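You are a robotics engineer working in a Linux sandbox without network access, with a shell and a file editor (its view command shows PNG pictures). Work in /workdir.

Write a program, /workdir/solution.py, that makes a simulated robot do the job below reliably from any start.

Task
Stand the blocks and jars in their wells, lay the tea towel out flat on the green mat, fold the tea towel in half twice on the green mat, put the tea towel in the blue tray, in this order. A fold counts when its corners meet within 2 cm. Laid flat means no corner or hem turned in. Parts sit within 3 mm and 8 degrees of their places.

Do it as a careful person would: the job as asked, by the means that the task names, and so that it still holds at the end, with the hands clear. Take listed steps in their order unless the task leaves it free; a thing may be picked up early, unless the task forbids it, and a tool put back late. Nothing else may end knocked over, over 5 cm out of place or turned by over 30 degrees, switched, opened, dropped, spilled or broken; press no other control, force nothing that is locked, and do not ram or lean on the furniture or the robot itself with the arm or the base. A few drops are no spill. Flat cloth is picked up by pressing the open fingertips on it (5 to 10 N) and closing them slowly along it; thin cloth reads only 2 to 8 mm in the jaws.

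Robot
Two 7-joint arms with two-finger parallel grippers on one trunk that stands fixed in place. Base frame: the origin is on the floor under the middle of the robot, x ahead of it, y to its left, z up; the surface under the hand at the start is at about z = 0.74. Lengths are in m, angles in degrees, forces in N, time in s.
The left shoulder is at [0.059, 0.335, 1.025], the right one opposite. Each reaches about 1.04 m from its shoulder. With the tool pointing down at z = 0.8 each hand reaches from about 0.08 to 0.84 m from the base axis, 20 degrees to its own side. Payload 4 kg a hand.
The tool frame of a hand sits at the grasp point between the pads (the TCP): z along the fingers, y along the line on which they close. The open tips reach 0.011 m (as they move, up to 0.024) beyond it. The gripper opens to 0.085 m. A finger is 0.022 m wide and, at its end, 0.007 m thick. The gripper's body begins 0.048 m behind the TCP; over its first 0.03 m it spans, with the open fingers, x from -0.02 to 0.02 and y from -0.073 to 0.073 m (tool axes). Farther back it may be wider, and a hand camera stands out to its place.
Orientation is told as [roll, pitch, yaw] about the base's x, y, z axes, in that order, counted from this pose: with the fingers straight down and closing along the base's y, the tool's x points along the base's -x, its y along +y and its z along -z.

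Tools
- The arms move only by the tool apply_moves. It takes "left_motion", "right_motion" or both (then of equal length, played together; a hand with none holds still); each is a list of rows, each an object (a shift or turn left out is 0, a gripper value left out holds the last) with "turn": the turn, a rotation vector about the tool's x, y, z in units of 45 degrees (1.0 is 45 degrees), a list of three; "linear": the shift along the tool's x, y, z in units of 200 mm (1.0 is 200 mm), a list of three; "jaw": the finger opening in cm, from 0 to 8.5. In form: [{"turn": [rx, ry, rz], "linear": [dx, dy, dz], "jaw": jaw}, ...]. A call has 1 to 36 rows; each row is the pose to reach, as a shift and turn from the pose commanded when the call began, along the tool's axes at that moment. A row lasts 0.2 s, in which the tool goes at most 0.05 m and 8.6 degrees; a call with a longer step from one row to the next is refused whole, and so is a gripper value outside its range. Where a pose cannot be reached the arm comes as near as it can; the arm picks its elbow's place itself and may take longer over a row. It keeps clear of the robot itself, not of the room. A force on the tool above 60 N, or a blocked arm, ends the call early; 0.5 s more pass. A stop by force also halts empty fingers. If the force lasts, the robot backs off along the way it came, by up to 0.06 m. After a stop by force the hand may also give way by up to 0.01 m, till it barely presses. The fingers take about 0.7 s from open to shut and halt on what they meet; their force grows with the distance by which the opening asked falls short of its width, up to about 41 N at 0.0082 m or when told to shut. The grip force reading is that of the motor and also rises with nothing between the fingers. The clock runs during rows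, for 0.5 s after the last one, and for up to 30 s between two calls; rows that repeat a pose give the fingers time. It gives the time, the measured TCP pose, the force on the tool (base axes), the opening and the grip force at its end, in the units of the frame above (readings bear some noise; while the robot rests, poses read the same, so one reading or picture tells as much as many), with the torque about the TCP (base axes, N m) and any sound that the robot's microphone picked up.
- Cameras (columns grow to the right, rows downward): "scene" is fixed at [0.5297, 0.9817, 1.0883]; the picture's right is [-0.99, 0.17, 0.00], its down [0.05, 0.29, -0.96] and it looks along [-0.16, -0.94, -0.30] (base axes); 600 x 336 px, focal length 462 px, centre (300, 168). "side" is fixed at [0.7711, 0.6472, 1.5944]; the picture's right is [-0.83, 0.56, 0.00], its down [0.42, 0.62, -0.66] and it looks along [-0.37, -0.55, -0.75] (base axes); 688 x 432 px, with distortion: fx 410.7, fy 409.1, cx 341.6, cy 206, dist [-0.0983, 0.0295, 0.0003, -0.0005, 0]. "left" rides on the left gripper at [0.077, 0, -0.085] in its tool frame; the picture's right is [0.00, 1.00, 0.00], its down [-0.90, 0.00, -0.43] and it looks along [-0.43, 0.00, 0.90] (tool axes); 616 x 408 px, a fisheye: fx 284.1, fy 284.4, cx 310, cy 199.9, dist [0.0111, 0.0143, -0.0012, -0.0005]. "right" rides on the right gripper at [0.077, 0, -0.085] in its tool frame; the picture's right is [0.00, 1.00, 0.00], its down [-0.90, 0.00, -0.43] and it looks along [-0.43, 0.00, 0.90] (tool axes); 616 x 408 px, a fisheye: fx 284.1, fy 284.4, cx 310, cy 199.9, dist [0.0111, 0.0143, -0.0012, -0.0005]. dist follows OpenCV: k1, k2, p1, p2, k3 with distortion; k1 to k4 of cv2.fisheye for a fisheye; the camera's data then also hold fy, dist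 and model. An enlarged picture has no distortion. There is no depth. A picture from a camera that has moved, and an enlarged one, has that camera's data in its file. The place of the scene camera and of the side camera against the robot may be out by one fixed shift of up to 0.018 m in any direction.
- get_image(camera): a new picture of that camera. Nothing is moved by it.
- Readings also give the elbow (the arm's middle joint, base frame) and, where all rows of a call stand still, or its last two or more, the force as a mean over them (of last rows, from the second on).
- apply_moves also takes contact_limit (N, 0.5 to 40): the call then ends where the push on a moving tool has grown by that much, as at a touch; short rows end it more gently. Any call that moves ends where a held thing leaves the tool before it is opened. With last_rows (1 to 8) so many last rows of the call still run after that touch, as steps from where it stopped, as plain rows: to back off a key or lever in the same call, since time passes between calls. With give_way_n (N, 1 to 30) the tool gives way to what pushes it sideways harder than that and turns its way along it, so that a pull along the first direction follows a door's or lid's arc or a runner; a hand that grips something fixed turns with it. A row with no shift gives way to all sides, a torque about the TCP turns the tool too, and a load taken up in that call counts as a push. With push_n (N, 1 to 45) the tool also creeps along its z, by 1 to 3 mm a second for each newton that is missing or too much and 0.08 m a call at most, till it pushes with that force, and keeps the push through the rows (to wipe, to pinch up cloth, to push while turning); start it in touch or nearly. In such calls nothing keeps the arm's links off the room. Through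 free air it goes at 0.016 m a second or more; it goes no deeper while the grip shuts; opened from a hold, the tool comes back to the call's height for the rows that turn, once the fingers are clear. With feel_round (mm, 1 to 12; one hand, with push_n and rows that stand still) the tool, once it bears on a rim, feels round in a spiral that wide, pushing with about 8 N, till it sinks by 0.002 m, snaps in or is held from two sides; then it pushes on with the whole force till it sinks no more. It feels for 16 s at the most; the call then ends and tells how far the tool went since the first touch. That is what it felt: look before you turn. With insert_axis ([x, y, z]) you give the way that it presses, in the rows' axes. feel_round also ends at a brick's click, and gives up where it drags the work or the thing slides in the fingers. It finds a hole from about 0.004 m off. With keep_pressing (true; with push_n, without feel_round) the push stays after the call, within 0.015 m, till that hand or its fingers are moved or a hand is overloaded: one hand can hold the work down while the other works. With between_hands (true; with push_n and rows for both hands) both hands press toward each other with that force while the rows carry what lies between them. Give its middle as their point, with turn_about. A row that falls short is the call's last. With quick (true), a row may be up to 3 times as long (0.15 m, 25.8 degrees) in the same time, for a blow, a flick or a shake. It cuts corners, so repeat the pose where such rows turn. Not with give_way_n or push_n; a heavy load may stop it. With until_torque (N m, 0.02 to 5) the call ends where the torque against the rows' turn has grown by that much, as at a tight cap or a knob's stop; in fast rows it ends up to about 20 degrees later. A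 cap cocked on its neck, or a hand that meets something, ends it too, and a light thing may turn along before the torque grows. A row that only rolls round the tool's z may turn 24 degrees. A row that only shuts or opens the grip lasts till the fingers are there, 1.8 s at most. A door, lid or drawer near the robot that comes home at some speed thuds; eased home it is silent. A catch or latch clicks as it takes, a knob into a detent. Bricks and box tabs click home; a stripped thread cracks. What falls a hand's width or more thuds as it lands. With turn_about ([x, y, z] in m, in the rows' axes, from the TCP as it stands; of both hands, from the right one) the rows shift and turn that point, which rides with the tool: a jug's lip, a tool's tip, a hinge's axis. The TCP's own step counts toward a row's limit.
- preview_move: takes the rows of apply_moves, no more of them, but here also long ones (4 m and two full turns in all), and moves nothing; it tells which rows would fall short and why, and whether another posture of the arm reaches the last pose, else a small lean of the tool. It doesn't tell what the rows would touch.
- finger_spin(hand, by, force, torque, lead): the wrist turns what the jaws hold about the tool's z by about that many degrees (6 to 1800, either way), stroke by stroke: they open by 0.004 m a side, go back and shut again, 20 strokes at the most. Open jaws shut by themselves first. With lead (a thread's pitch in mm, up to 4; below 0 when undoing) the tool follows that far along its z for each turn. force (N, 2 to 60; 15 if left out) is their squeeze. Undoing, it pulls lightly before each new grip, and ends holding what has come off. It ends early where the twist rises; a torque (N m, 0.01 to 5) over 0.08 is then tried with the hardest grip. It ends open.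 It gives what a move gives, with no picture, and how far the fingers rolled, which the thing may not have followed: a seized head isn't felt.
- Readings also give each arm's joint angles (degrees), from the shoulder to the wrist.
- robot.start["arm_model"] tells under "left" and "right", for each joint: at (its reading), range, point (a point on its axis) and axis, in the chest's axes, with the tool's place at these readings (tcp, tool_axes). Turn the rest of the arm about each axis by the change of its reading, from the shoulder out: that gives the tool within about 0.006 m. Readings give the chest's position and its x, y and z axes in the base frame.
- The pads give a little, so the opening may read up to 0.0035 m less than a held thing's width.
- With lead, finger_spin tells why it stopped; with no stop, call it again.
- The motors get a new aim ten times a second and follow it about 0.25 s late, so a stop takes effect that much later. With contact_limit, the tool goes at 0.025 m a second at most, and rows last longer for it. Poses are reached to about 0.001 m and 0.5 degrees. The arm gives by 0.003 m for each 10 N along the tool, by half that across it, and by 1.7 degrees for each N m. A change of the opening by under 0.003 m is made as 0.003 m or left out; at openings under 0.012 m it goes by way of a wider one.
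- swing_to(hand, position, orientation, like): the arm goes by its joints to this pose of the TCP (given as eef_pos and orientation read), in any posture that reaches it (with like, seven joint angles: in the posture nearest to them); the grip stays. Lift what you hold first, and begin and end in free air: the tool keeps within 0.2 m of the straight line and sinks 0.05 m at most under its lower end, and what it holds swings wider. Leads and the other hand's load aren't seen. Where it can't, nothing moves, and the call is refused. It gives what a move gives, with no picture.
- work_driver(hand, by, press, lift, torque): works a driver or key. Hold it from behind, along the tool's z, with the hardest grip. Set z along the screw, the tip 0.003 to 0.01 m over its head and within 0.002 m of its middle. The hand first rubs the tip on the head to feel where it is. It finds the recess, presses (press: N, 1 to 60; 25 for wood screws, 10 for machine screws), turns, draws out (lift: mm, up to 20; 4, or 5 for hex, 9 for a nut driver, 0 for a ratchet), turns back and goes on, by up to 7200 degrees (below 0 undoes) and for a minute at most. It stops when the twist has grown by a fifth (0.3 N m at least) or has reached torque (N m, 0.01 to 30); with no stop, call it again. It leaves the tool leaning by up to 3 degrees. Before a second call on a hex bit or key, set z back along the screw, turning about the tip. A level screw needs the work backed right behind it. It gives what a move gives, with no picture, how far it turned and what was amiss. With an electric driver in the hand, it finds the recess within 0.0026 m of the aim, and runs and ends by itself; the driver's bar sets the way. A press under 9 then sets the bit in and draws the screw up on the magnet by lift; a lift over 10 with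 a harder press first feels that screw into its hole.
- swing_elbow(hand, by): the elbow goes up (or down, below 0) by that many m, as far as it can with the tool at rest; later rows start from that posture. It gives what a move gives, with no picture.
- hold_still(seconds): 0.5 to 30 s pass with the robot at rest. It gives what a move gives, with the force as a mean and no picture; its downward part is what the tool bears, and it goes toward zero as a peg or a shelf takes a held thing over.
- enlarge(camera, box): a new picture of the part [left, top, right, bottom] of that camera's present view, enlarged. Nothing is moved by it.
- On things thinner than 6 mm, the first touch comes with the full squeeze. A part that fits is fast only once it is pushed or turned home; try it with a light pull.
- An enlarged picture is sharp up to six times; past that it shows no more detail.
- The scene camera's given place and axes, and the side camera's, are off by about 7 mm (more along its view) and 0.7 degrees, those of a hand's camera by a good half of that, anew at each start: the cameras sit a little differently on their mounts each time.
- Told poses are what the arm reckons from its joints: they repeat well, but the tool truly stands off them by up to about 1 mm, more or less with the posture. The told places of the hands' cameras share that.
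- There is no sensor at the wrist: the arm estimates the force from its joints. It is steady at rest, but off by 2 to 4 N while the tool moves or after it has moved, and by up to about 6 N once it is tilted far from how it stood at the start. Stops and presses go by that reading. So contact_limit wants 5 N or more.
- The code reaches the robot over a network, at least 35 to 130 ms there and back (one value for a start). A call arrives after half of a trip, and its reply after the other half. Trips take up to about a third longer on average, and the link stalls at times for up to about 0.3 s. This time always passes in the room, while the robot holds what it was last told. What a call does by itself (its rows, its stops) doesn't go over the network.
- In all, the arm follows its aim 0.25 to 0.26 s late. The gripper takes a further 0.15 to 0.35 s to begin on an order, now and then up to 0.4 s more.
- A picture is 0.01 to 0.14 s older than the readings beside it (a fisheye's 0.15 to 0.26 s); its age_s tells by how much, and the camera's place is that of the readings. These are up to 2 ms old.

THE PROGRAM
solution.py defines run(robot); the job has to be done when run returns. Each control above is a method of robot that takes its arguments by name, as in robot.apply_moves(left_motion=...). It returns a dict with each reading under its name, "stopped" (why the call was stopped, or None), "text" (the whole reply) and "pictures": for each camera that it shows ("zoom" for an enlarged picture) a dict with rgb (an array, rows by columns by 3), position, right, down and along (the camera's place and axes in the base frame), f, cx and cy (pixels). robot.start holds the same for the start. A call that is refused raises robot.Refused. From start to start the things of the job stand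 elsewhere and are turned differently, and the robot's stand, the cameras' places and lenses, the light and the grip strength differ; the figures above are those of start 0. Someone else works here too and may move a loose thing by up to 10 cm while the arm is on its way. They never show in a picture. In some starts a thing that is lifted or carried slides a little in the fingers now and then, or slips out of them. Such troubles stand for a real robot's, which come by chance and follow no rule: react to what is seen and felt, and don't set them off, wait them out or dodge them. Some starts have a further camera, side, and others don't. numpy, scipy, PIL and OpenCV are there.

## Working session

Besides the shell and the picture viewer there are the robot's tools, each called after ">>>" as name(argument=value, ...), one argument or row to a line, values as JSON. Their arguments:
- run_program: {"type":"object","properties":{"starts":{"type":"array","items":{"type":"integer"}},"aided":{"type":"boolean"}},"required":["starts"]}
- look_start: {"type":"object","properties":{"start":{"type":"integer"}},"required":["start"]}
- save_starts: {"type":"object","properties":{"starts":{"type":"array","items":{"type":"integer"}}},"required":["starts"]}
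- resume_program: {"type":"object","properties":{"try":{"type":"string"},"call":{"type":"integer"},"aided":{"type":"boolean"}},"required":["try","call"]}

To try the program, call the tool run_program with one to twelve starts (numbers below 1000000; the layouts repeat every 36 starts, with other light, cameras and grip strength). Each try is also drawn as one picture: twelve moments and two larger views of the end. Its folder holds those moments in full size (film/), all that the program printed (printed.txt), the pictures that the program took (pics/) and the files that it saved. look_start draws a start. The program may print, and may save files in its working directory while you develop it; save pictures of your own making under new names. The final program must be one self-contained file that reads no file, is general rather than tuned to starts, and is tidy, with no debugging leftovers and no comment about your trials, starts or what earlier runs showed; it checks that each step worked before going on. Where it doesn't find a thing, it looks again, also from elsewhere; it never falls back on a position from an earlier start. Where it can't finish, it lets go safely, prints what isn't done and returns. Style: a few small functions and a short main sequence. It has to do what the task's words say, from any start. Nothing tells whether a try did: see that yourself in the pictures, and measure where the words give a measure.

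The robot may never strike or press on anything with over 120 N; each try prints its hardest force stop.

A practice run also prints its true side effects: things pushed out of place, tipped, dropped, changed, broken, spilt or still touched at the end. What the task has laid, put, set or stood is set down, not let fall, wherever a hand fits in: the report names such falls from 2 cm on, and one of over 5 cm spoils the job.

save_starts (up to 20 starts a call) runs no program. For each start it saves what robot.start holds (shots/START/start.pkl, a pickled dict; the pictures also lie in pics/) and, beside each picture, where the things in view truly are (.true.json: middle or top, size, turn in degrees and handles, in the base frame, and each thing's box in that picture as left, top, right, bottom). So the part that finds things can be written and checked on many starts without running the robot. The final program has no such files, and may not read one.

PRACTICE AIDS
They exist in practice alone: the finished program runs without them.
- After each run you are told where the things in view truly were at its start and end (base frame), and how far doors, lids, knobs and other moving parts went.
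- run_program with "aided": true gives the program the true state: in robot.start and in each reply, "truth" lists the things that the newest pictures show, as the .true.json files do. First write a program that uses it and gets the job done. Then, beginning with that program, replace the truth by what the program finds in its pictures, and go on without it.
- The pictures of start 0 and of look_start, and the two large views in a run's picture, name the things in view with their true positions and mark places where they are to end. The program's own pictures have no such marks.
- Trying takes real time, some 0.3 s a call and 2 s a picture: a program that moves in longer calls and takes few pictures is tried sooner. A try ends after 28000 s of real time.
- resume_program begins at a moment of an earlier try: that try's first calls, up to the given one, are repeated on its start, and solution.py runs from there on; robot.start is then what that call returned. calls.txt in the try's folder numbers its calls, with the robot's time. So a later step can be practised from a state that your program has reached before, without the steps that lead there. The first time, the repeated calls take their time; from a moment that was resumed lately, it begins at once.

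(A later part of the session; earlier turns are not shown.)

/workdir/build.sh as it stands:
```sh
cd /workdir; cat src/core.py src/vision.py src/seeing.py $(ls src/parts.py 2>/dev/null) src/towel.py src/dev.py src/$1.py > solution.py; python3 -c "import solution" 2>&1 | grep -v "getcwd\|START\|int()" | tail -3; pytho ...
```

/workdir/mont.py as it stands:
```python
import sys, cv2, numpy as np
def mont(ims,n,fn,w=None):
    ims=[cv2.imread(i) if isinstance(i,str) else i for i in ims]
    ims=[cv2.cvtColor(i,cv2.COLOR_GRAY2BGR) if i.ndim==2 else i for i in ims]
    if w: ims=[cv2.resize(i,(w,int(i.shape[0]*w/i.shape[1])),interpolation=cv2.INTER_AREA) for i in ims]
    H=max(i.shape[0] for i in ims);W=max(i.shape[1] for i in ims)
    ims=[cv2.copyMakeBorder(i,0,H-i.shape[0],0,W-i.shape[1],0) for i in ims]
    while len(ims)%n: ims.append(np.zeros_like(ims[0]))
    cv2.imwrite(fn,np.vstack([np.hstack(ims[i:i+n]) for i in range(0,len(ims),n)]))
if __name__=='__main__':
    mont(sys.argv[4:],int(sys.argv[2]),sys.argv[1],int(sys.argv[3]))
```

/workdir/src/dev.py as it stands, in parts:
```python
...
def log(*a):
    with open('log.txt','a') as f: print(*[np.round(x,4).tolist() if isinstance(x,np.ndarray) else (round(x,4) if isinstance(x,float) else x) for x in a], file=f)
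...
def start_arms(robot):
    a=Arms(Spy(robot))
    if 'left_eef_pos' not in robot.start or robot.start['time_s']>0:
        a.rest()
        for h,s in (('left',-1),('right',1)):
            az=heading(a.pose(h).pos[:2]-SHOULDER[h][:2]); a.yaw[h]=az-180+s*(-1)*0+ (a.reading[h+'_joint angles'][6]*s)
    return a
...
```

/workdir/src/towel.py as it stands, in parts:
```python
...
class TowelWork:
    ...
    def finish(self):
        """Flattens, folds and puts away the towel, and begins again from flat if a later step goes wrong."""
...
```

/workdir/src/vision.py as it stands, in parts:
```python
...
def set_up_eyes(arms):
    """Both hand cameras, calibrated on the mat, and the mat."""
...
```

```bash
cd /workdir; cat > src/e11.py <<'EOF'
RUN=int(os.path.basename(os.getcwd())[:3])
START=int(os.getcwd().split('start')[-1])
ORDER=[112,115,134,137,140,141,143,130,109,117,139,125]; I=ORDER.index(START) if START in ORDER else START
VAR=dict(steps=10,tries=1,open=I%2,slide=(0.04,0.014)[I//2%2],**[dict(sweep=0,bias=0.004,w2=0.055),dict(sweep=1,bias=0.003,w2=0.055),dict(sweep=1,bias=0.003,w2=0.04)][I%3],
         **[dict(d=0.026,wt=0.085,inn=0.022),dict(d=0.02,wt=0.072,inn=0.018)][I//6%2])
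def run(robot):
    arms=start_arms(robot); log(VAR)
    try:
        eyes,mat=set_up_eyes(arms)
        log('== PARTS'); TowelWork(arms,eyes,mat).finish(); log('== DONE')
    except Exception as e:
        import traceback; log(traceback.format_exc()[-500:])
EOF
./build.sh e11; cat tl.sh rows.py
```

```text
  File "<string>", line 1, in <module>
    import solution
  File "/workdir/solution.py", line 1791, in <module>
#!/bin/bash
# towel logs of run number $1
cd /workdir; date
for R in runs/$1_*; do echo "--- $R"; grep -v "^#" $R/log.txt | grep -v "${2:-ZZZ}" | cut -c1-200; grep "short\|REFUSED\|force" $R/log.txt | sed 's/F\[[^]]*\]//g' | cut -c1-330; done
import sys,glob,cv2,numpy as np
from mont import mont
run=sys.argv[1]; n=int(sys.argv[2]); w=int(sys.argv[3]); starts=sys.argv[4:]
ims=[]
for s in starts:
    fs=sorted(glob.glob(f'runs/{run}_start{s}/t*.jpg'))
    fs=fs[1:1+n] if len(fs)>n else fs
    row=[cv2.imread(f) for f in fs]
    for i,f in zip(row,fs): cv2.putText(i,f'{s}:{f[-7:-4]}',(5,40),0,1.3,(0,255,255),3)
    ims+=row+[np.zeros_like(row[0])]*(n-len(row))
mont(ims,n,'v/m.png',w)
```

>>> run_program(
  starts=[112,115,134,137,140,141,143,130,109,117,139,125],
  aided=true,
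)

```text
start 112: the program ran to its end; ended at 732 s after 346 calls; force stops 0; side effects: none; picture: runs/028_start112/film.png
truly, at the start (base frame, m): round printing block middle [0.394, 0.331, 0.769], turned -90.0 degrees; square printing block middle [0.242, 0.48, 0.769], turned -112.0 degrees; oblong printing block middle [0.373, 0.395, 0.769], turned -82.0 degrees; three-sided printing block middle [0.273, 0.334, 0.769], turned -85.0 degrees; six-sided printing block middle [0.386, 0.456, 0.769], turned -8.0 degrees; ink jar middle [0.348, 0.268, 0.752], turned -177.0 degrees; ink jar middle [0.324, 0.442, 0.77], turned 127.0 degrees; tea towel middle [0.469, 0.083, 0.76], its own corners [[0.474, -0.05, 0.741], [0.528, 0.093, 0.742], [0.4, 0.171, 0.741], [0.475, 0.005, 0.781]], 23% lying open; green mat top [0.403, 0.02, 0.74], turned -90.0 degrees; linen tray top [0.345, -0.342, 0.744], turned -94.0 degrees; printing block holder middle [0.498, 0.395, 0.758], turned -90.0 degrees; printing set board middle [0.413, 0.395, 0.748], turned -90.0 degrees
truly, at the end (base frame, m): round printing block middle [0.394, 0.331, 0.769], turned -90.0 degrees; square printing block middle [0.242, 0.48, 0.769], turned -112.0 degrees; oblong printing block middle [0.373, 0.395, 0.769], turned -82.0 degrees; three-sided printing block middle [0.273, 0.334, 0.769], turned -85.0 degrees; six-sided printing block middle [0.386, 0.456, 0.769], turned -8.0 degrees; ink jar middle [0.535, 0.277, 0.752], turned 3.0 degrees; ink jar middle [0.324, 0.442, 0.77], turned 127.0 degrees; tea towel middle [0.502, 0.038, 0.743], its own corners [[0.404, -0.207, 0.75], [0.342, 0.22, 0.741], [0.626, 0.283, 0.741], [0.612, -0.14, 0.75]], 91% lying open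; green mat top [0.403, 0.02, 0.74], turned -90.0 degrees; linen tray top [0.346, -0.345, 0.744], turned -93.0 degrees; blue tray middle [0.346, -0.345, 0.755], turned -93.0 degrees; printing block holder middle [0.498, 0.395, 0.758], turned -90.0 degrees; printing set board middle [0.413, 0.395, 0.748], turned -90.0 degrees

start 115: the program ran to its end; ended at 325 s after 149 calls; force stops 0; side effects: none; picture: runs/028_start115/film.png
truly, at the start (base frame, m): round printing block middle [0.457, 0.418, 0.769], turned -142.0 degrees; square printing block middle [0.378, 0.557, 0.769], turned -70.0 degrees; oblong printing block middle [0.473, 0.495, 0.769], turned -82.0 degrees; three-sided printing block middle [0.396, 0.446, 0.769], turned 175.0 degrees; six-sided printing block middle [0.463, 0.557, 0.769], turned -78.0 degrees; ink jar middle [0.362, 0.375, 0.752], turned 0.0 degrees; ink jar middle [0.391, 0.494, 0.77], turned -126.0 degrees; tea towel middle [0.542, 0.165, 0.76], its own corners [[0.561, 0.021, 0.741], [0.602, 0.188, 0.741], [0.487, 0.256, 0.741], [0.476, 0.145, 0.741]], 26% lying open; green mat top [0.503, 0.12, 0.74], turned -90.0 degrees; linen tray top [0.437, -0.308, 0.744], turned -90.0 degrees; printing set board middle [0.513, 0.495, 0.748], turned -90.0 degrees; printing block holder middle [0.598, 0.495, 0.758], turned -90.0 degrees
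truly, at the end (base frame, m): round printing block middle [0.457, 0.419, 0.769], turned -142.0 degrees; square printing block middle [0.378, 0.558, 0.769], turned -70.0 degrees; oblong printing block middle [0.473, 0.496, 0.769], turned -82.0 degrees; three-sided printing block middle [0.396, 0.447, 0.769], turned 175.0 degrees; six-sided printing block middle [0.463, 0.558, 0.769], turned -78.0 degrees; ink jar middle [0.36, 0.381, 0.752], turned 0.0 degrees; ink jar middle [0.391, 0.495, 0.77], turned -126.0 degrees; tea towel middle [0.463, 0.05, 0.755], its own corners [[0.56, 0.062, 0.741], [0.522, 0.171, 0.742], [0.511, 0.169, 0.744], [0.463, 0.096, 0.743]], 25% lying open; green mat top [0.503, 0.12, 0.74], turned -90.0 degrees; linen tray top [0.437, -0.308, 0.744], turned -90.0 degrees; printing set board middle [0.513, 0.496, 0.748], turned -90.0 degrees; blue tray middle [0.437, -0.308, 0.755], turned -90.0 degrees; printing block holder middle [0.598, 0.496, 0.758], turned -90.0 degrees; purple t-shirt middle [0.51, -0.78, 0.762], its own corners (two of the hem, then the upper outer ends) [[0.46, -0.803, 0.743], [0.514, -0.774, 0.742], [0.543, -0.842, 0.741], [0.466, -0.665, 0.741]], the middle of its top edge [0.556, -0.745, 0.742], 22% lying open

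start 134: the program ran to its end; ended at 460 s after 211 calls; force stops 0; side effects: none; picture: runs/028_start134/film.png
truly, at the start (base frame, m): round printing block middle [0.524, 0.454, 0.769], turned -62.0 degrees; square printing block middle [0.396, 0.605, 0.769], turned -177.0 degrees; oblong printing block middle [0.381, 0.454, 0.767], turned -59.0 degrees; three-sided printing block middle [0.457, 0.456, 0.769], turned -119.0 degrees; six-sided printing block middle [0.513, 0.607, 0.769], turned -78.0 degrees; ink jar middle [0.468, 0.545, 0.77], turned -90.0 degrees; ink jar middle [0.352, 0.519, 0.752], turned 86.0 degrees; tea towel middle [0.62, 0.198, 0.761], its own corners [[0.67, 0.061, 0.741], [0.679, 0.222, 0.741], [0.539, 0.269, 0.741], [0.627, 0.149, 0.796]], 23% lying open; green mat top [0.553, 0.17, 0.74], turned -90.0 degrees; linen tray top [0.484, -0.229, 0.744], turned -86.0 degrees; printing set board middle [0.563, 0.545, 0.748], turned -90.0 degrees; printing block holder middle [0.648, 0.545, 0.758], turned -90.0 degrees; blue tray middle [0.484, -0.229, 0.755], turned -86.0 degrees
truly, at the end (base frame, m): round printing block middle [0.524, 0.454, 0.769], turned -62.0 degrees; square printing block middle [0.396, 0.605, 0.769], turned -177.0 degrees; oblong printing block middle [0.381, 0.454, 0.767], turned -59.0 degrees; three-sided printing block middle [0.457, 0.456, 0.769], turned -119.0 degrees; six-sided printing block middle [0.513, 0.607, 0.769], turned -78.0 degrees; ink jar middle [0.468, 0.545, 0.77], turned -90.0 degrees; ink jar middle [0.352, 0.519, 0.752], turned 86.0 degrees; tea towel middle [0.553, 0.169, 0.741], its own corners [[0.707, -0.059, 0.741], [0.708, 0.396, 0.741],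 [0.394, 0.395, 0.744], [0.392, -0.055, 0.741]], 100% lying open; green mat top [0.553, 0.17, 0.74], turned -90.0 degrees; linen tray top [0.484, -0.229, 0.744], turned -86.0 degrees; printing set board middle [0.563, 0.545, 0.748], turned -90.0 degrees; blue tray middle [0.484, -0.229, 0.755], turned -86.0 degrees; printing block holder middle [0.648, 0.545, 0.758], turned -90.0 degrees; purple t-shirt middle [0.56, -0.73, 0.762], its own corners (two of the hem, then the upper outer ends) [[0.51, -0.753, 0.743], [0.564, -0.724, 0.742], [0.593, -0.792, 0.741], [0.516, -0.615, 0.741]], the middle of its top edge [0.605, -0.695, 0.742], 22% lying open
Trying again: the arm did not arrive (stopped in row 4 (left hand): the held thing left the tool; the commanded pose is now the measured one).

start 137: the program ran to its end; ended at 342 s after 158 calls; force stops 0; side effects: none; picture: runs/028_start137/film.png
truly, at the start (base frame, m): round printing block middle [0.518, 0.435, 0.769], turned -90.0 degrees; square printing block middle [0.376, 0.544, 0.765], turned -20.0 degrees; oblong printing block middle [0.513, 0.543, 0.769], turned 30.0 degrees; three-sided printing block middle [0.425, 0.404, 0.769], turned -152.0 degrees; six-sided printing block middle [0.459, 0.547, 0.769], turned 63.0 degrees; ink jar middle [0.43, 0.625, 0.752], turned -1.0 degrees; ink jar middle [0.415, 0.495, 0.77], turned -90.0 degrees; tea towel middle [0.61, 0.122, 0.761], its own corners [[0.632, -0.011, 0.741], [0.678, 0.134, 0.741], [0.537, 0.196, 0.741], [0.602, 0.039, 0.784]], 25% lying open; green mat top [0.553, 0.12, 0.74], turned -90.0 degrees; linen tray top [0.479, -0.332, 0.744], turned -90.0 degrees; printing set board middle [0.563, 0.495, 0.748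], turned -90.0 degrees; printing block holder middle [0.648, 0.495, 0.758], turned -90.0 degrees
truly, at the end (base frame, m): round printing block middle [0.518, 0.435, 0.769], turned -90.0 degrees; square printing block middle [0.376, 0.544, 0.765], turned -20.0 degrees; oblong printing block middle [0.513, 0.543, 0.769], turned 30.0 degrees; three-sided printing block middle [0.425, 0.404, 0.769], turned -152.0 degrees; six-sided printing block middle [0.459, 0.547, 0.769], turned 63.0 degrees; ink jar middle [0.43, 0.625, 0.752], turned -1.0 degrees; ink jar middle [0.415, 0.495, 0.77], turned -90.0 degrees; tea towel middle [0.558, 0.12, 0.741], its own corners [[0.717, -0.108, 0.741], [0.716, 0.348, 0.743], [0.401, 0.347, 0.741], [0.402, -0.107, 0.741]], 100% lying open; green mat top [0.553, 0.12, 0.74], turned -90.0 degrees; linen tray top [0.479, -0.332, 0.744], turned -90.0 degrees; blue tray middle [0.479, -0.332, 0.755], turned -90.0 degrees; printing set board middle [0.563, 0.495, 0.748], turned -90.0 degrees; printing block holder middle [0.648, 0.495, 0.758], turned -90.0 degrees; purple t-shirt middle [0.56, -0.78, 0.762], its own corners (two of the hem, then the upper outer ends) [[0.509, -0.803, 0.743], [0.564, -0.774, 0.742], [0.592, -0.842, 0.741], [0.516, -0.665, 0.741]], the middle of its top edge [0.605, -0.745, 0.742], 22% lying open

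start 140: the program ran to its end; ended at 329 s after 142 calls; force stops 0; side effects: none; picture: runs/028_start140/film.png
truly, at the start (base frame, m): round printing block middle [0.468, 0.435, 0.769], turned -90.0 degrees; square printing block middle [0.341, 0.568, 0.769], turned 105.0 degrees; oblong printing block middle [0.42, 0.576, 0.769], turned -180.0 degrees; three-sided printing block middle [0.405, 0.429, 0.769], turned -29.0 degrees; six-sided printing block middle [0.463, 0.557, 0.769], turned -78.0 degrees; ink jar middle [0.45, 0.495, 0.77], turned 154.0 degrees; ink jar middle [0.316, 0.496, 0.752], turned 93.0 degrees; tea towel middle [0.513, 0.132, 0.759], its own corners [[0.535, -0.007, 0.741], [0.578, 0.121, 0.741], [0.445, 0.214, 0.741], [0.431, 0.088, 0.743]], 27% lying open; green mat top [0.503, 0.12, 0.74], turned -90.0 degrees; linen tray top [0.439, -0.227, 0.744], turned -87.0 degrees; printing set board middle [0.513, 0.495, 0.748], turned -90.0 degrees; printing block holder middle [0.598, 0.495, 0.758], turned -90.0 degrees; blue tray middle [0.439, -0.227, 0.755], turned -87.0 degrees
truly, at the end (base frame, m): round printing block middle [0.468, 0.436, 0.769], turned -90.0 degrees; square printing block middle [0.341, 0.569, 0.769], turned 105.0 degrees; oblong printing block middle [0.42, 0.577, 0.769], turned 180.0 degrees; three-sided printing block middle [0.405, 0.43, 0.769], turned -29.0 degrees; six-sided printing block middle [0.463, 0.558, 0.769], turned -78.0 degrees; ink jar middle [0.45, 0.496, 0.77], turned 154.0 degrees; ink jar middle [0.316, 0.496, 0.752], turned 93.0 degrees; tea towel middle [0.471, 0.053, 0.751], its own corners [[0.588, 0.09, 0.741], [0.519, 0.185, 0.758], [0.501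, 0.175, 0.743], [0.513, 0.115, 0.741]], 29% lying open; green mat top [0.503, 0.12, 0.74], turned -90.0 degrees; linen tray top [0.439, -0.23, 0.744], turned -87.0 degrees; printing set board middle [0.513, 0.496, 0.748], turned -90.0 degrees; printing block holder middle [0.598, 0.495, 0.758], turned -90.0 degrees; blue tray middle [0.439, -0.23, 0.755], turned -87.0 degrees; purple t-shirt middle [0.51, -0.78, 0.762], its own corners (two of the hem, then the upper outer ends) [[0.459, -0.803, 0.743], [0.514, -0.774, 0.742], [0.542, -0.842, 0.741], [0.466, -0.665, 0.741]], the middle of its top edge [0.555, -0.745, 0.742], 22% lying open

start 141: the program ran to its end; ended at 327 s after 149 calls; force stops 0; side effects: none; picture: runs/028_start141/film.png
truly, at the start (base frame, m): round printing block middle [0.483, 0.288, 0.765], turned 69.0 degrees; square printing block middle [0.385, 0.481, 0.769], turned -114.0 degrees; oblong printing block middle [0.473, 0.395, 0.769], turned -82.0 degrees; three-sided printing block middle [0.377, 0.308, 0.769], turned -167.0 degrees; six-sided printing block middle [0.463, 0.457, 0.769], turned -78.0 degrees; ink jar middle [0.418, 0.395, 0.77], turned -90.0 degrees; ink jar middle [0.365, 0.395, 0.77], turned -90.0 degrees; tea towel middle [0.469, 0.108, 0.762], its own corners [[0.491, -0.037, 0.741], [0.529, 0.124, 0.741], [0.395, 0.206, 0.741], [0.418, 0.057, 0.742]], 22% lying open; green mat top [0.503, 0.02, 0.74], turned -90.0 degrees; linen tray top [0.423, -0.389, 0.744], turned -91.0 degrees; printing block holder middle [0.598, 0.395, 0.758], turned -90.0 degrees; printing set board middle [0.513, 0.395, 0.748], turned -90.0 degrees
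truly, at the end (base frame, m): round printing block middle [0.483, 0.288, 0.765], turned 69.0 degrees; square printing block middle [0.385, 0.481, 0.769], turned -114.0 degrees; oblong printing block middle [0.473, 0.395, 0.769], turned -82.0 degrees; three-sided printing block middle [0.377, 0.308, 0.769], turned -167.0 degrees; six-sided printing block middle [0.463, 0.457, 0.769], turned -78.0 degrees; ink jar middle [0.418, 0.395, 0.77], turned -90.0 degrees; ink jar middle [0.365, 0.395, 0.77], turned -90.0 degrees; tea towel middle [0.469, 0.028, 0.753], its own corners [[0.534, -0.11, 0.741], [0.584, 0.045, 0.741], [0.451, 0.061, 0.741], [0.527, -0.098, 0.741]], 28% lying open; green mat top [0.503, 0.02, 0.74], turned -90.0 degrees; linen tray top [0.423, -0.389, 0.744], turned -91.0 degrees; blue tray middle [0.423, -0.389, 0.755], turned -91.0 degrees; printing set board middle [0.513, 0.395, 0.748], turned -90.0 degrees; printing block holder middle [0.598, 0.395, 0.758], turned -90.0 degrees

start 143: the program ran to its end; ended at 393 s after 176 calls; force stops 0; side effects: none; picture: runs/028_start143/film.png
truly, at the start (base frame, m): round printing block middle [0.368, 0.385, 0.769], turned -90.0 degrees; square printing block middle [0.254, 0.523, 0.769], turned 44.0 degrees; oblong printing block middle [0.373, 0.445, 0.769], turned -82.0 degrees; three-sided printing block middle [0.26, 0.367, 0.769], turned -54.0 degrees; six-sided printing block middle [0.346, 0.531, 0.769], turned -37.0 degrees; ink jar middle [0.318, 0.445, 0.77], turned -90.0 degrees; ink jar middle [0.265, 0.445, 0.77], turned -90.0 degrees; tea towel middle [0.393, 0.086, 0.759], its own corners [[0.43, -0.038, 0.741], [0.459, 0.115, 0.741], [0.321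, 0.17, 0.741], [0.36, -0.006, 0.744]], 27% lying open; green mat top [0.403, 0.07, 0.74], turned -90.0 degrees; linen tray top [0.337, -0.287, 0.744], turned -92.0 degrees; printing block holder middle [0.498, 0.445, 0.758], turned -90.0 degrees; printing set board middle [0.413, 0.445, 0.748], turned -90.0 degrees; blue tray middle [0.337, -0.287, 0.755], turned -92.0 degrees
truly, at the end (base frame, m): round printing block middle [0.368, 0.385, 0.769], turned -90.0 degrees; square printing block middle [0.254, 0.523, 0.769], turned 44.0 degrees; oblong printing block middle [0.373, 0.445, 0.769], turned -82.0 degrees; three-sided printing block middle [0.26, 0.368, 0.769], turned -54.0 degrees; six-sided printing block middle [0.346, 0.531, 0.769], turned -37.0 degrees; ink jar middle [0.318, 0.445, 0.77], turned -90.0 degrees; ink jar middle [0.265, 0.445, 0.77], turned -90.0 degrees; tea towel middle [0.356, 0.049, 0.755], its own corners [[0.437, -0.072, 0.741], [0.427, 0.088, 0.741], [0.336, 0.043, 0.741], [0.422, -0.062, 0.741]], 24% lying open; green mat top [0.403, 0.07, 0.74], turned -90.0 degrees; linen tray top [0.337, -0.287, 0.744], turned -92.0 degrees; printing block holder middle [0.498, 0.445, 0.758], turned -90.0 degrees; printing set board middle [0.413, 0.445, 0.748], turned -90.0 degrees; blue tray middle [0.337, -0.287, 0.755], turned -92.0 degrees

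start 130: the program ran to its end; ended at 415 s after 195 calls; force stops 0; side effects: none; picture: runs/028_start130/film.png
truly, at the start (base frame, m): round printing block middle [0.568, 0.335, 0.769], turned -90.0 degrees; square printing block middle [0.516, 0.38, 0.769], turned -60.0 degrees; oblong printing block middle [0.573, 0.395, 0.769], turned -82.0 degrees; three-sided printing block middle [0.449, 0.316, 0.769], turned 36.0 degrees; six-sided printing block middle [0.584, 0.504, 0.765], turned -136.0 degrees; ink jar middle [0.572, 0.436, 0.77], turned 118.0 degrees; ink jar middle [0.465, 0.395, 0.77], turned -90.0 degrees; tea towel middle [0.67, 0.123, 0.76], its own corners [[0.652, -0.009, 0.741], [0.728, 0.104, 0.742], [0.623, 0.228, 0.741], [0.599, 0.097, 0.741]], 24% lying open; green mat top [0.603, 0.02, 0.74], turned -90.0 degrees; linen tray top [0.535, -0.434, 0.744], turned -86.0 degrees; printing set board middle [0.613, 0.395, 0.748], turned -90.0 degrees; printing block holder middle [0.698, 0.395, 0.758], turned -90.0 degrees
truly, at the end (base frame, m): round printing block middle [0.568, 0.335, 0.769], turned -90.0 degrees; square printing block middle [0.516, 0.38, 0.769], turned -60.0 degrees; oblong printing block middle [0.573, 0.395, 0.769], turned -82.0 degrees; three-sided printing block middle [0.449, 0.316, 0.769], turned 36.0 degrees; six-sided printing block middle [0.584, 0.504, 0.765], turned -136.0 degrees; ink jar middle [0.572, 0.436, 0.77], turned 118.0 degrees; ink jar middle [0.465, 0.395, 0.77], turned -90.0 degrees; tea towel middle [0.602, 0.02, 0.741], its own corners [[0.76, -0.209, 0.741], [0.76, 0.246, 0.742], [0.443, 0.246, 0.741], [0.447, -0.204, 0.749]], 100% lying open; green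 mat top [0.603, 0.02, 0.74], turned -90.0 degrees; linen tray top [0.535, -0.434, 0.744], turned -86.0 degrees; blue tray middle [0.535, -0.434, 0.755], turned -86.0 degrees; printing set board middle [0.613, 0.395, 0.748], turned -90.0 degrees; printing block holder middle [0.698, 0.395, 0.758], turned -90.0 degrees
Trying again: the right hand has no cloth.

start 109: the program ran to its end; ended at 323 s after 150 calls; force stops 0; side effects: none; picture: runs/028_start109/film.png
truly, at the start (base frame, m): round printing block middle [0.368, 0.435, 0.769], turned -90.0 degrees; square printing block middle [0.223, 0.579, 0.764], turned 111.0 degrees; oblong printing block middle [0.315, 0.454, 0.769], turned -106.0 degrees; three-sided printing block middle [0.251, 0.422, 0.769], turned 173.0 degrees; six-sided printing block middle [0.335, 0.606, 0.764], turned -56.0 degrees; ink jar middle [0.349, 0.543, 0.77], turned -133.0 degrees; ink jar middle [0.272, 0.51, 0.77], turned 5.0 degrees; tea towel middle [0.428, 0.127, 0.759], its own corners [[0.486, -0.002, 0.741], [0.491, 0.15, 0.742], [0.338, 0.189, 0.741], [0.368, 0.06, 0.745]], 25% lying open; green mat top [0.403, 0.12, 0.74], turned -90.0 degrees; linen tray top [0.331, -0.222, 0.744], turned -93.0 degrees; printing set board middle [0.413, 0.495, 0.748], turned -90.0 degrees; blue tray middle [0.331, -0.222, 0.755], turned -93.0 degrees
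truly, at the end (base frame, m): round printing block middle [0.368, 0.435, 0.769], turned -90.0 degrees; square printing block middle [0.223, 0.579, 0.764], turned 111.0 degrees; oblong printing block middle [0.315, 0.454, 0.769], turned -106.0 degrees; three-sided printing block middle [0.251, 0.422, 0.769], turned 173.0 degrees; six-sided printing block middle [0.335, 0.606, 0.764], turned -56.0 degrees; ink jar middle [0.349, 0.543, 0.77], turned -133.0 degrees; ink jar middle [0.272, 0.51, 0.77], turned 5.0 degrees; tea towel middle [0.375, 0.052, 0.751], its own corners [[0.446, 0.129, 0.741], [0.435, 0.18, 0.743], [0.434, 0.173, 0.743], [0.348, 0.087, 0.741]], 27% lying open; green mat top [0.403, 0.12, 0.74], turned -90.0 degrees; linen tray top [0.331, -0.222, 0.744], turned -93.0 degrees; printing block holder middle [0.498, 0.495, 0.758], turned -90.0 degrees; printing set board middle [0.413, 0.495, 0.748], turned -90.0 degrees; blue tray middle [0.331, -0.222, 0.755], turned -93.0 degrees; purple t-shirt middle [0.41, -0.78, 0.762], its own corners (two of the hem, then the upper outer ends) [[0.36, -0.803, 0.743], [0.414, -0.774, 0.742], [0.443, -0.842, 0.741], [0.366, -0.665, 0.741]], the middle of its top edge [0.456, -0.745, 0.742], 22% lying open

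start 117: the program ran to its end; ended at 686 s after 328 calls; force stops 0; side effects: none; picture: runs/028_start117/film.png
truly, at the start (base frame, m): round printing block middle [0.367, 0.415, 0.769], turned -134.0 degrees; square printing block middle [0.257, 0.543, 0.769], turned 34.0 degrees; oblong printing block middle [0.373, 0.495, 0.769], turned -82.0 degrees; three-sided printing block middle [0.246, 0.429, 0.769], turned -151.0 degrees; six-sided printing block middle [0.368, 0.584, 0.769], turned -163.0 degrees; ink jar middle [0.318, 0.495, 0.77], turned -90.0 degrees; ink jar middle [0.309, 0.589, 0.77], turned -3.0 degrees; tea towel middle [0.448, 0.142, 0.758], its own corners [[0.452, -0.008, 0.741], [0.509, 0.159, 0.741], [0.403, 0.249, 0.741], [0.387, 0.127, 0.743]], 27% lying open; green mat top [0.403, 0.12, 0.74], turned -90.0 degrees; linen tray top [0.344, -0.227, 0.744], turned -91.0 degrees; printing block holder middle [0.498, 0.495, 0.758], turned -90.0 degrees; printing set board middle [0.413, 0.495, 0.748], turned -90.0 degrees; blue tray middle [0.344, -0.227, 0.755], turned -91.0 degrees
truly, at the end (base frame, m): round printing block middle [0.366, 0.417, 0.769], turned -135.0 degrees; square printing block middle [0.257, 0.545, 0.769], turned 34.0 degrees; oblong printing block middle [0.373, 0.497, 0.769], turned -82.0 degrees; three-sided printing block middle [0.245, 0.431, 0.769], turned -152.0 degrees; six-sided printing block middle [0.368, 0.586, 0.769], turned -164.0 degrees; ink jar middle [0.318, 0.497, 0.77], turned -90.0 degrees; ink jar middle [0.309, 0.591, 0.77], turned -3.0 degrees; tea towel middle [0.393, 0.147, 0.742], its own corners [[0.545, -0.08, 0.741], [0.546, 0.371, 0.742],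 [0.236, 0.366, 0.741], [0.255, -0.052, 0.741]], 98% lying open; green mat top [0.403, 0.12, 0.74], turned -90.0 degrees; linen tray top [0.347, -0.239, 0.744], turned -89.0 degrees; printing block holder middle [0.498, 0.496, 0.758], turned -90.0 degrees; printing set board middle [0.413, 0.496, 0.748], turned -90.0 degrees; blue tray middle [0.347, -0.239, 0.755], turned -89.0 degrees; purple t-shirt middle [0.41, -0.78, 0.762], its own corners (two of the hem, then the upper outer ends) [[0.36, -0.803, 0.743], [0.414, -0.774, 0.742], [0.443, -0.842, 0.741], [0.366, -0.665, 0.741]], the middle of its top edge [0.456, -0.745, 0.742], 22% lying open

start 139: the program ran to its end; ended at 320 s after 148 calls; force stops 0; side effects: none; picture: runs/028_start139/film.png
truly, at the start (base frame, m): round printing block middle [0.479, 0.285, 0.764], turned -117.0 degrees; square printing block middle [0.408, 0.48, 0.769], turned 104.0 degrees; oblong printing block middle [0.34, 0.289, 0.766], turned 0.0 degrees; three-sided printing block middle [0.359, 0.418, 0.769], turned 88.0 degrees; six-sided printing block middle [0.462, 0.35, 0.769], turned -180.0 degrees; ink jar middle [0.497, 0.488, 0.77], turned -93.0 degrees; ink jar middle [0.484, 0.445, 0.77], turned -108.0 degrees; tea towel middle [0.475, 0.081, 0.759], its own corners [[0.497, -0.048, 0.741], [0.532, 0.113, 0.741], [0.402, 0.175, 0.741], [0.437, 0.01, 0.742]], 26% lying open; green mat top [0.503, 0.02, 0.74], turned -90.0 degrees; linen tray top [0.433, -0.408, 0.744], turned -87.0 degrees; printing block holder middle [0.598, 0.395, 0.758], turned -90.0 degrees; printing set board middle [0.513, 0.395, 0.748], turned -90.0 degrees; blue tray middle [0.433, -0.408, 0.755], turned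 -87.0 degrees
truly, at the end (base frame, m): round printing block middle [0.479, 0.285, 0.764], turned -117.0 degrees; square printing block middle [0.408, 0.48, 0.769], turned 104.0 degrees; oblong printing block middle [0.34, 0.289, 0.766], turned 0.0 degrees; three-sided printing block middle [0.359, 0.418, 0.769], turned 88.0 degrees; six-sided printing block middle [0.462, 0.35, 0.769], turned -180.0 degrees; ink jar middle [0.497, 0.488, 0.77], turned -93.0 degrees; ink jar middle [0.484, 0.445, 0.77], turned -108.0 degrees; tea towel middle [0.444, 0.0, 0.746], its own corners [[0.514, -0.117, 0.741], [0.533, -0.093, 0.746], [0.529, -0.1, 0.744], [0.494, -0.117, 0.741]], 26% lying open; green mat top [0.503, 0.02, 0.74], turned -90.0 degrees; linen tray top [0.433, -0.408, 0.744], turned -87.0 degrees; blue tray middle [0.433, -0.408, 0.755], turned -87.0 degrees; printing set board middle [0.513, 0.395, 0.748], turned -90.0 degrees; printing block holder middle [0.598, 0.395, 0.758], turned -90.0 degrees

start 125: the program ran to its end; ended at 355 s after 164 calls; force stops 0; side effects: none; picture: runs/028_start125/film.png
truly, at the start (base frame, m): round printing block middle [0.368, 0.435, 0.769], turned -90.0 degrees; square printing block middle [0.281, 0.608, 0.764], turned -23.0 degrees; oblong printing block middle [0.373, 0.495, 0.769], turned -82.0 degrees; three-sided printing block middle [0.282, 0.442, 0.769], turned -40.0 degrees; six-sided printing block middle [0.309, 0.545, 0.769], turned 17.0 degrees; ink jar middle [0.318, 0.495, 0.77], turned -90.0 degrees; ink jar middle [0.265, 0.495, 0.77], turned -90.0 degrees; tea towel middle [0.387, 0.173, 0.761], its own corners [[0.442, 0.039, 0.741], [0.441, 0.197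, 0.741], [0.3, 0.243, 0.741], [0.38, 0.101, 0.799]], 22% lying open; green mat top [0.403, 0.12, 0.74], turned -90.0 degrees; linen tray top [0.354, -0.228, 0.744], turned -90.0 degrees; printing set board middle [0.413, 0.495, 0.748], turned -90.0 degrees; printing block holder middle [0.498, 0.495, 0.758], turned -90.0 degrees; blue tray middle [0.354, -0.228, 0.755], turned -90.0 degrees
truly, at the end (base frame, m): round printing block middle [0.368, 0.435, 0.769], turned -90.0 degrees; square printing block middle [0.281, 0.608, 0.764], turned -23.0 degrees; oblong printing block middle [0.373, 0.495, 0.769], turned -82.0 degrees; three-sided printing block middle [0.282, 0.442, 0.769], turned -40.0 degrees; six-sided printing block middle [0.309, 0.545, 0.769], turned 17.0 degrees; ink jar middle [0.318, 0.495, 0.77], turned -90.0 degrees; ink jar middle [0.265, 0.495, 0.77], turned -90.0 degrees; tea towel middle [0.373, 0.052, 0.747], its own corners [[0.497, 0.098, 0.742], [0.434, 0.178, 0.745], [0.429, 0.178, 0.742], [0.38, 0.098, 0.741]], 31% lying open; green mat top [0.403, 0.12, 0.74], turned -90.0 degrees; linen tray top [0.354, -0.228, 0.744], turned -90.0 degrees; printing block holder middle [0.498, 0.495, 0.758], turned -90.0 degrees; printing set board middle [0.413, 0.495, 0.748], turned -90.0 degrees; blue tray middle [0.354, -0.228, 0.755], turned -90.0 degrees; purple t-shirt middle [0.41, -0.78, 0.762], its own corners (two of the hem, then the upper outer ends) [[0.36, -0.803, 0.743], [0.414, -0.774, 0.742], [0.443, -0.842, 0.741], [0.366, -0.665, 0.741]], the middle of its top edge [0.456, -0.745, 0.742], 22% lying open
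```

```bash
cd /workdir; for R in runs/028_*; do echo "--- $R $(head -1 $R/log.txt | tr -d "'{} ")"; grep -v "^#" $R/log.txt | grep "==\|shape\|TROUBLE\|widths\|Error\|line " | cut -c1-150 | tr '\n' '|'; echo; done
```

```text
--- runs/028_start109 steps:10,tries:1,open:0,slide:0.04,sweep:1,bias:0.003,w2:0.04,d:0.02,wt:0.072,inn:0.018
== PARTS|== pull|== slide|== slide|== None|== FLAT|shape [5.7112, 13.0342] [5.0, 3.0, 4.0, 8.0] 1.0416|== FOLD1|widths 0.0032 0.0043|shape [32.0, 26.0] [26.0, 33.0, 29.0, 1.0] 1.1249|TROUBLE the corners of a fold do not meet|sh(); log('== DONE')|  File "solution.py", line 1701, in finish|  File "solution.py", line 1650, in fold_again|  File "solution.py", line 1615, in check_fold|
--- runs/028_start112 steps:10,tries:1,open:0,slide:0.04,sweep:0,bias:0.004,w2:0.055,d:0.026,wt:0.085,inn:0.022
== PARTS|== pull|== pull|== lay|== lay|== lay|== pull|== pull|== pull|== pull|== lay|TROUBLE the towel does not lie flat|  File "solution.py", line 1801, in run|    log('== PARTS'); TowelWork(arms,eyes,mat).finish(); log('== DONE')|  File "solution.py", line 1697, in finish|  File "solution.py", line 1595, in flatten|
--- runs/028_start115 steps:10,tries:1,open:1,slide:0.04,sweep:1,bias:0.003,w2:0.055,d:0.026,wt:0.085,inn:0.022
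== PARTS|== pull|== slide|== slide|== None|== FLAT|shape [6.2292, 12.2444] [1.0, 2.0, 4.0, 7.0] 1.0419|== FOLD1|widths 0.0104 0.0044|shape [33.7112, 12.8422] [19.0, 31.0, 43.0, 9.0] 1.028|TROUBLE the corners of a fold do not meet|sh(); log('== DONE')|  File "solution.py", line 1701, in finish|  File "solution.py", line 1650, in fold_again|  File "solution.py", line 1615, in check_fold|
--- runs/028_start117 steps:10,tries:1,open:1,slide:0.04,sweep:0,bias:0.004,w2:0.055,d:0.02,wt:0.072,inn:0.018
== PARTS|== pull|== lay|== lay|== lay|== pull|== pull|== pull|== pull|== lay|== lay|TROUBLE the towel does not lie flat|  File "solution.py", line 1801, in run|    log('== PARTS'); TowelWork(arms,eyes,mat).finish(); log('== DONE')|  File "solution.py", line 1697, in finish|  File "solution.py", line 1595, in flatten|
--- runs/028_start125 steps:10,tries:1,open:1,slide:0.014,sweep:1,bias:0.003,w2:0.04,d:0.02,wt:0.072,inn:0.018
== PARTS|== pull|== slide|== slide|== slide|== None|== FLAT|shape [6.0, 11.0] [6.0, 2.0, 4.0, 6.0] 1.0398|== FOLD1|widths 0.0028 0.0048|shape [67.8597, 34.6988] [31.0, 68.0, 65.0, 4.0] 1.2527|TROUBLE the corners of a fold do not meet|sh(); log('== DONE')|  File "solution.py", line 1701, in finish|  File "solution.py", line 1650, in fold_again|  File "solution.py", line 1615, in check_fold|
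--- runs/028_start130 steps:10,tries:1,open:1,slide:0.014,sweep:1,bias:0.003,w2:0.055,d:0.02,wt:0.072,inn:0.018
== PARTS|TROUBLE the right hand has no cloth|== mishap|== pull|== lay|== lay|== lay|== slide|== slide|== None|== FLAT|TROUBLE the arm did not arrive (fell short)|  File "solution.py", line 1393, in touch_down|  File "solution.py", line 240, in travel|  File "solution.py", line 219, in go|
--- runs/028_start134 steps:10,tries:1,open:0,slide:0.014,sweep:1,bias:0.003,w2:0.04,d:0.026,wt:0.085,inn:0.022
== PARTS|TROUBLE the arm did not arrive (stopped in row 4 (left hand): the held thing left the tool; the commanded pose is now the measured one)|== mishap|== pull|== pull|== pull|== slide|== None|== FLAT|TROUBLE the arm did not arrive (fell short)|  File "solution.py", line 238, in travel|  File "solution.py", line 228, in swing|  File "solution.py", line 219, in go|
--- runs/028_start137 steps:10,tries:1,open:1,slide:0.014,sweep:0,bias:0.004,w2:0.055,d:0.026,wt:0.085,inn:0.022
== PARTS|== pull|== lay|== lay|== slide|== slide|== None|== FLAT|TROUBLE the arm did not arrive (fell short)|  File "solution.py", line 238, in travel|  File "solution.py", line 228, in swing|  File "solution.py", line 219, in go|
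--- runs/028_start139 steps:10,tries:1,open:0,slide:0.014,sweep:1,bias:0.003,w2:0.055,d:0.02,wt:0.072,inn:0.018
== PARTS|== pull|== slide|== slide|== None|== FLAT|shape [7.0, 12.0] [2.0, 10.0, 2.0, 2.0] 1.0487|== FOLD1|widths 0.0083 0.0081|shape [20.6313, 8.4396] [14.0, 6.0, 19.0, 18.0] 1.0896|TROUBLE the corners of a fold do not meet|sh(); log('== DONE')|  File "solution.py", line 1701, in finish|  File "solution.py", line 1650, in fold_again|  File "solution.py", line 1615, in check_fold|
--- runs/028_start140 steps:10,tries:1,open:0,slide:0.04,sweep:1,bias:0.003,w2:0.055,d:0.026,wt:0.085,inn:0.022
== PARTS|== pull|== lay|== None|== FLAT|shape [6.0, 10.0] [4.0, 2.0, 3.0, 6.0] 1.0429|== FOLD1|widths 0.0108 0.0035|shape [63.11, 26.8141] [21.0, 54.0, 72.0, 11.0] 1.1772|TROUBLE the corners of a fold do not meet|sh(); log('== DONE')|  File "solution.py", line 1701, in finish|  File "solution.py", line 1650, in fold_again|  File "solution.py", line 1615, in check_fold|
--- runs/028_start141 steps:10,tries:1,open:1,slide:0.04,sweep:1,bias:0.003,w2:0.04,d:0.026,wt:0.085,inn:0.022
== PARTS|== pull|== slide|== slide|== None|== FLAT|shape [7.541, 13.7428] [2.0, 9.0, 2.0, 5.0] 1.0436|== FOLD1|widths 0.0036 0.0029|shape [59.8091, 16.827] [15.0, 1.0, 54.0, 50.0] 1.1779|TROUBLE the corners of a fold do not meet|sh(); log('== DONE')|  File "solution.py", line 1701, in finish|  File "solution.py", line 1650, in fold_again|  File "solution.py", line 1615, in check_fold|
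--- runs/028_start143 steps:10,tries:1,open:0,slide:0.014,sweep:0,bias:0.004,w2:0.055,d:0.02,wt:0.072,inn:0.018
== PARTS|== pull|== slide|== slide|== slide|== slide|== None|== FLAT|shape [7.0, 12.9999] [10.0, 3.0, 3.0, 2.0] 1.0444|== FOLD1|widths 0.004 0.0029|shape [13.7394, 28.8112] [6.0, 33.0, 33.0, 21.0] 0.9971|TROUBLE the corners of a fold do not meet|sh(); log('== DONE')|  File "solution.py", line 1701, in finish|  File "solution.py", line 1650, in fold_again|  File "solution.py", line 1615, in check_fold|
```

```bash
cd /workdir; grep -n "def fold_across" -A48 src/towel_v1.py.bak; grep -n "def touch_down" -A32 src/towel_v1.py.bak; for s in 130 134 137; do grep "^#" runs/028_start$s/log.txt | tail -7 | cut -c1-260; done
```

```text
460:    def fold_across(self, towel):
461-        """Pinches both long hems at their middles, lifts the towel so that it hangs double and lays it down."""
462-        middle, lengthwise = towel.frame()
463-        motifs = towel.motifs
464-        column = motifs[np.argsort(np.abs((motifs - middle) @ lengthwise))[:3]]
465-        near, centre, far = column[np.argsort(column @ self.mat.ahead)]
466-        pinches = {}
467-        for hand, motif in (("left", far), ("right", near)):
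468-            outward = unit(motif - centre)
469-            pinches[hand] = Pinch(towel.edge(motif, outward) - 0.015 * outward, left_of(unit(far - near)))
470-        log('fold1 aims',pinches['left'].middle,pinches['right'].middle)
471-        self.pinch(pinches)
472-        self.rise(0.25)
473-        way = self.mat.left * (1 if self.mat.middle[1] < 0.1 else -1)
474-        halfway = self.bed.place(-0.005, np.clip(0.05 - self.bed.middle[1], -0.01, 0.04))
475-        self.drape(halfway + 0.15 * way, way, self.mat.ahead, 0.215, 0.30)
476-        self.release()
477-
478-    def fold_again(self, towel):
479-        middle, line = towel.frame()
480-        across = left_of(line)
481-        pinches = {}
482-        for hand, outward, yaw in (("left", line, -90), ("right", -line, -270)):
483-            spot = towel.edge(middle, outward) - 0.018 * outward
484-            pinches[hand] = Pinch((towel.edge(spot, across) + towel.edge(spot, -across)) / 2, across, yaw, width=0.055)
485-        log('fold2 aims',pinches['left'].middle,pinches['right'].middle,towel.motifs)
486-        self.pinch(pinches)
487-        self.rise(0.17)
488-        end = self.mat.place(-0.11, np.clip(-self.mat.middle[1], -0.05, 0.05))
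489-        self.drape(end, -self.mat.ahead, self.mat.left, 0.145, 0.23)
490-        self.release()
491-
492-    def find_tray(self):
493-        park(self.arms, "right")
494-        spot = self.mat.place(-0.05, -0.33)
495-        for _ in range(4):
496-            top = TopView(self.eyes["left"].look(at(spot, 0.77), -90, 0.36, 38, 25), spot, (0.7, 0.7), 0.77)
497-            red, blue = tints(cv2.GaussianBlur(top.rgb, (0, 0), 1.0))
498-            patch = largest(opened((blue > 0.27) & (red < 0.25) & (top.rgb[..., 2] > 50), 5))
499-            if patch.sum() < 3000:
500-                spot = spot - 0.12 * self.mat.left
501-                continue
502-            middle, size, angle = cv2.minAreaRect(np.float32(top.place(outline(patch)) * 1000))
503-            spot = np.array(middle) / 1000
504-            log('TRAY',spot,size,angle)
505-            if min(size) > 195 and max(size) > 260:
506-                return spot, direction(wrap(angle + 90 * (size[1] > size[0]) - 90, 180) + 90)
507-        raise Trouble("the blue tray was not found")
508-
226:    def touch_down(self, pinches):
227-        """Sets the fingertips on the cloth."""
228-        poses = {}
229-        for hand, pinch in pinches.items():
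230-            yaw = easy_yaw(hand, pinch.middle, heading(pinch.way) + 90, near=pinch.yaw)
231-            if pinch.hem is not None:
232-                self.square[hand] = yaw - wrap(heading(pinch.hem) - heading(-SIDE[hand] * self.mat.left))
233-            pose = Pose(at(pinch.middle, TOUCH_Z + 0.004 * (pinch.width < 0.04 or pinch.tilt > 0)), yaw, pinch.way * pinch.tilt, pinch.width)
234-            pose = reachable(hand, pose, left_of(pinch.way))
235-            poses[hand] = pose.moved(-0.02 * at(pose.axes[:2, 2], 0) + 0.0001 * np.linalg.norm(pose.lean) * UP)
236-        for hand in sorted(poses, key=lambda hand: hand != "left"):
237-            self.arms.travel(hand, reachable(hand, poses[hand].moved(0.06 * UP)))
238-        self.arms.go({hand: pose.moved(0.01 * UP) for hand, pose in poses.items()})
239-        self.arms.move(poses, step=0.005)
240-
241-    def work_fingers(self, pinches, shares, push):
242-        """Closes or spreads the fingertips along the cloth; a share is the opening as a part of the pinch's width."""
243-        paths = {}
244-        for hand, pinch in pinches.items():
245-            here = self.arms.pose(hand)
246-            paths[hand] = [here.moved(at(pinch.way, 0) * pinch.shift * (shares[0] - share), jaw=pinch.width * share)
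247-                           for share in shares]
248-        self.arms.play(paths, push_n=push)
249-
250-    def pinch(self, pinches):
251-        self.touch_down(pinches)
252-        self.work_fingers(pinches, (1, 1, 0.66, 0.33, 0, 0), 7)
253-        if max(self.arms.width(hand) for hand in pinches) > 0.01:
254-            self.arms.rest()
255-        self.check_hold(pinches)
256-
257-    def check_hold(self, hands):
258-        for hand in hands:
# 189 mv 1s 401.3 r [0.4591 0.0195 0.8837] [0.1 -0.2 179.2] F[-1.3 -0.1 0.8] w0.0480 g0 e[0.41 -0.28 1.26]  ['right hand out of reach, approached as far as the arm can: row 1 (row 1: the arm would meet the other arm; short by 0.031 m and 0.0 degrees)']
# 190 mv 1s 402.7 l [0.7424 0.0163 0.823] [0.3 10.2 179.1] F[1.1 -0.6 -0.5] w0.0348 g0 e[0.41 0.16 1.18]  
# 191 mv 1s 404.1 l [0.7427 0.0166 0.8998] [1.6 13.0 179.4] F[0.8 0.4 0.1] w0.0348 g0 e[0.4 0.18 1.22]  
# 192 swing_to 3s 407.8 l [0.4495 0.55 0.9708] [0.1 0.0 -179.9] F[0.2 0.9 -0.1] w0.0348 g0 e[0.2 0.42 1.41]  
# 193 mv 1s 409.2 r [0.459 0.0197 0.8838] [0.1 -0.2 179.2] F[-1.2 0.2 -0.1] w0.0348 g0 e[0.41 -0.28 1.26]  
# 194 mv 1s 409.9 r [0.4588 0.0194 0.8998] [0.1 -0.2 179.3] F[-1.6 0.8 0.8] w0.0348 g0 e[0.4 -0.28 1.27]  
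# 195 swing_to 4s 415.2 r [0.4498 -0.4001 0.9702] [0.1 0.0 179.8] F[-1.3 -0.2 0.7] w0.0348 g0 e[0.18 -0.36 1.43]  
# 205 mv 3s 448.0 r [0.4135 0.1269 0.9048] [0.0 0.0 180.0] F[0.4 -0.9 0.3] w0.0487 g0 e[0.26 -0.12 1.33]  ['right hand out of reach, approached as far as the arm can: row 13 (row 13: the arm would meet the other arm; short by 0.046 m and 0.0 degrees)']
# 206 mv 1s 448.8 r [0.4136 0.1265 0.9051] [-0.1 -0.1 180.0] F[0.1 -0.7 0.2] w0.0487 g0 e[0.26 -0.12 1.33]  ['right hand out of reach, approached as far as the arm can: row 1 (row 1: the arm would meet the other arm; short by 0.023 m and 0.0 degrees)']
# 207 mv 1s 450.1 l [0.698 0.1705 0.8236] [0.1 0.2 179.5] F[0.0 -1.3 0.0] w0.0353 g0 e[0.41 0.25 1.24]  
# 208 mv 1s 451.1 l [0.6974 0.1707 0.8999] [0.1 0.3 179.5] F[-0.7 -1.0 -2.1] w0.0353 g0 e[0.4 0.25 1.26]  
# 209 swing_to 2s 454.2 l [0.4501 0.55 0.9699] [0.0 0.0 179.9] F[0.8 -3.0 -1.6] w0.0353 g0 e[0.2 0.41 1.41]  
# 210 mv 1s 455.6 r [0.4137 0.1264 0.905] [-0.1 -0.1 179.9] F[0.0 -0.5 0.2] w0.0347 g0 e[0.26 -0.12 1.33]  
# 211 swing_to 2s 459.8 r [0.4503 -0.3999 0.9702] [-0.1 -0.2 -179.9] F[-0.5 1.3 0.4] w0.0347 g0 e[0.18 -0.36 1.43]  
# 152 mv 4s 329.3 r [0.4151 0.095 0.9033] [0.1 0.2 179.9] F[-0.3 0.3 -1.2] w0.0483 g0 e[0.25 -0.14 1.35]  ['right hand out of reach, approached as far as the arm can: row 12 (row 12: the arm would meet the other arm; short by 0.029 m and 0.0 degrees)']
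# 153 mv 1s 330.1 r [0.4152 0.0946 0.903] [0.0 0.2 179.8] F[0.0 -0.4 -1.0] w0.0483 g0 e[0.25 -0.14 1.35]  ['right hand out of reach, approached as far as the arm can: row 1 (row 1: the arm would meet the other arm; short by 0.028 m and 0.0 degrees)']
# 154 mv 2s 331.7 l [0.7023 0.1203 0.8225] [0.1 0.0 179.7] F[1.7 0.5 -0.4] w0.0352 g0 e[0.42 0.22 1.22]  
# 155 mv 1s 332.9 l [0.7023 0.1204 0.8998] [0.1 0.0 179.7] F[0.9 0.0 -0.1] w0.0352 g0 e[0.41 0.22 1.24]  
# 156 swing_to 4s 336.4 l [0.4495 0.5502 0.9703] [0.1 0.1 179.8] F[1.6 0.4 -0.5] w0.0352 g0 e[0.2 0.41 1.41]  
# 157 mv 2s 337.9 r [0.4152 0.0946 0.9031] [0.0 0.2 179.8] F[0.4 0.0 -1.1] w0.0352 g0 e[0.25 -0.14 1.35]  
# 158 swing_to 5s 341.9 r [0.4497 -0.3997 0.9703] [-0.1 0.1 -179.9] F[-0.1 1.0 -0.9] w0.0352 g0 e[0.17 -0.36 1.43]  
```

```bash
cd /workdir; python3 - <<'EOF'
import glob,cv2,numpy as np
from mont import mont
ims=[]
for s in (112,117):
    fs=sorted(glob.glob(f'runs/028_start{s}/t*.jpg'))
    print(s,len(fs))
    for f in fs[:21]:
        i=cv2.imread(f); cv2.putText(i,f'{s}:{f[-7:-4]}',(5,40),0,1.3,(0,255,255),3); ims.append(i)
    while len(ims)%7: ims.append(np.zeros_like(ims[0]))
mont(ims,7,'v/m.png',260)
EOF
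```

```text
112 24
117 20
```

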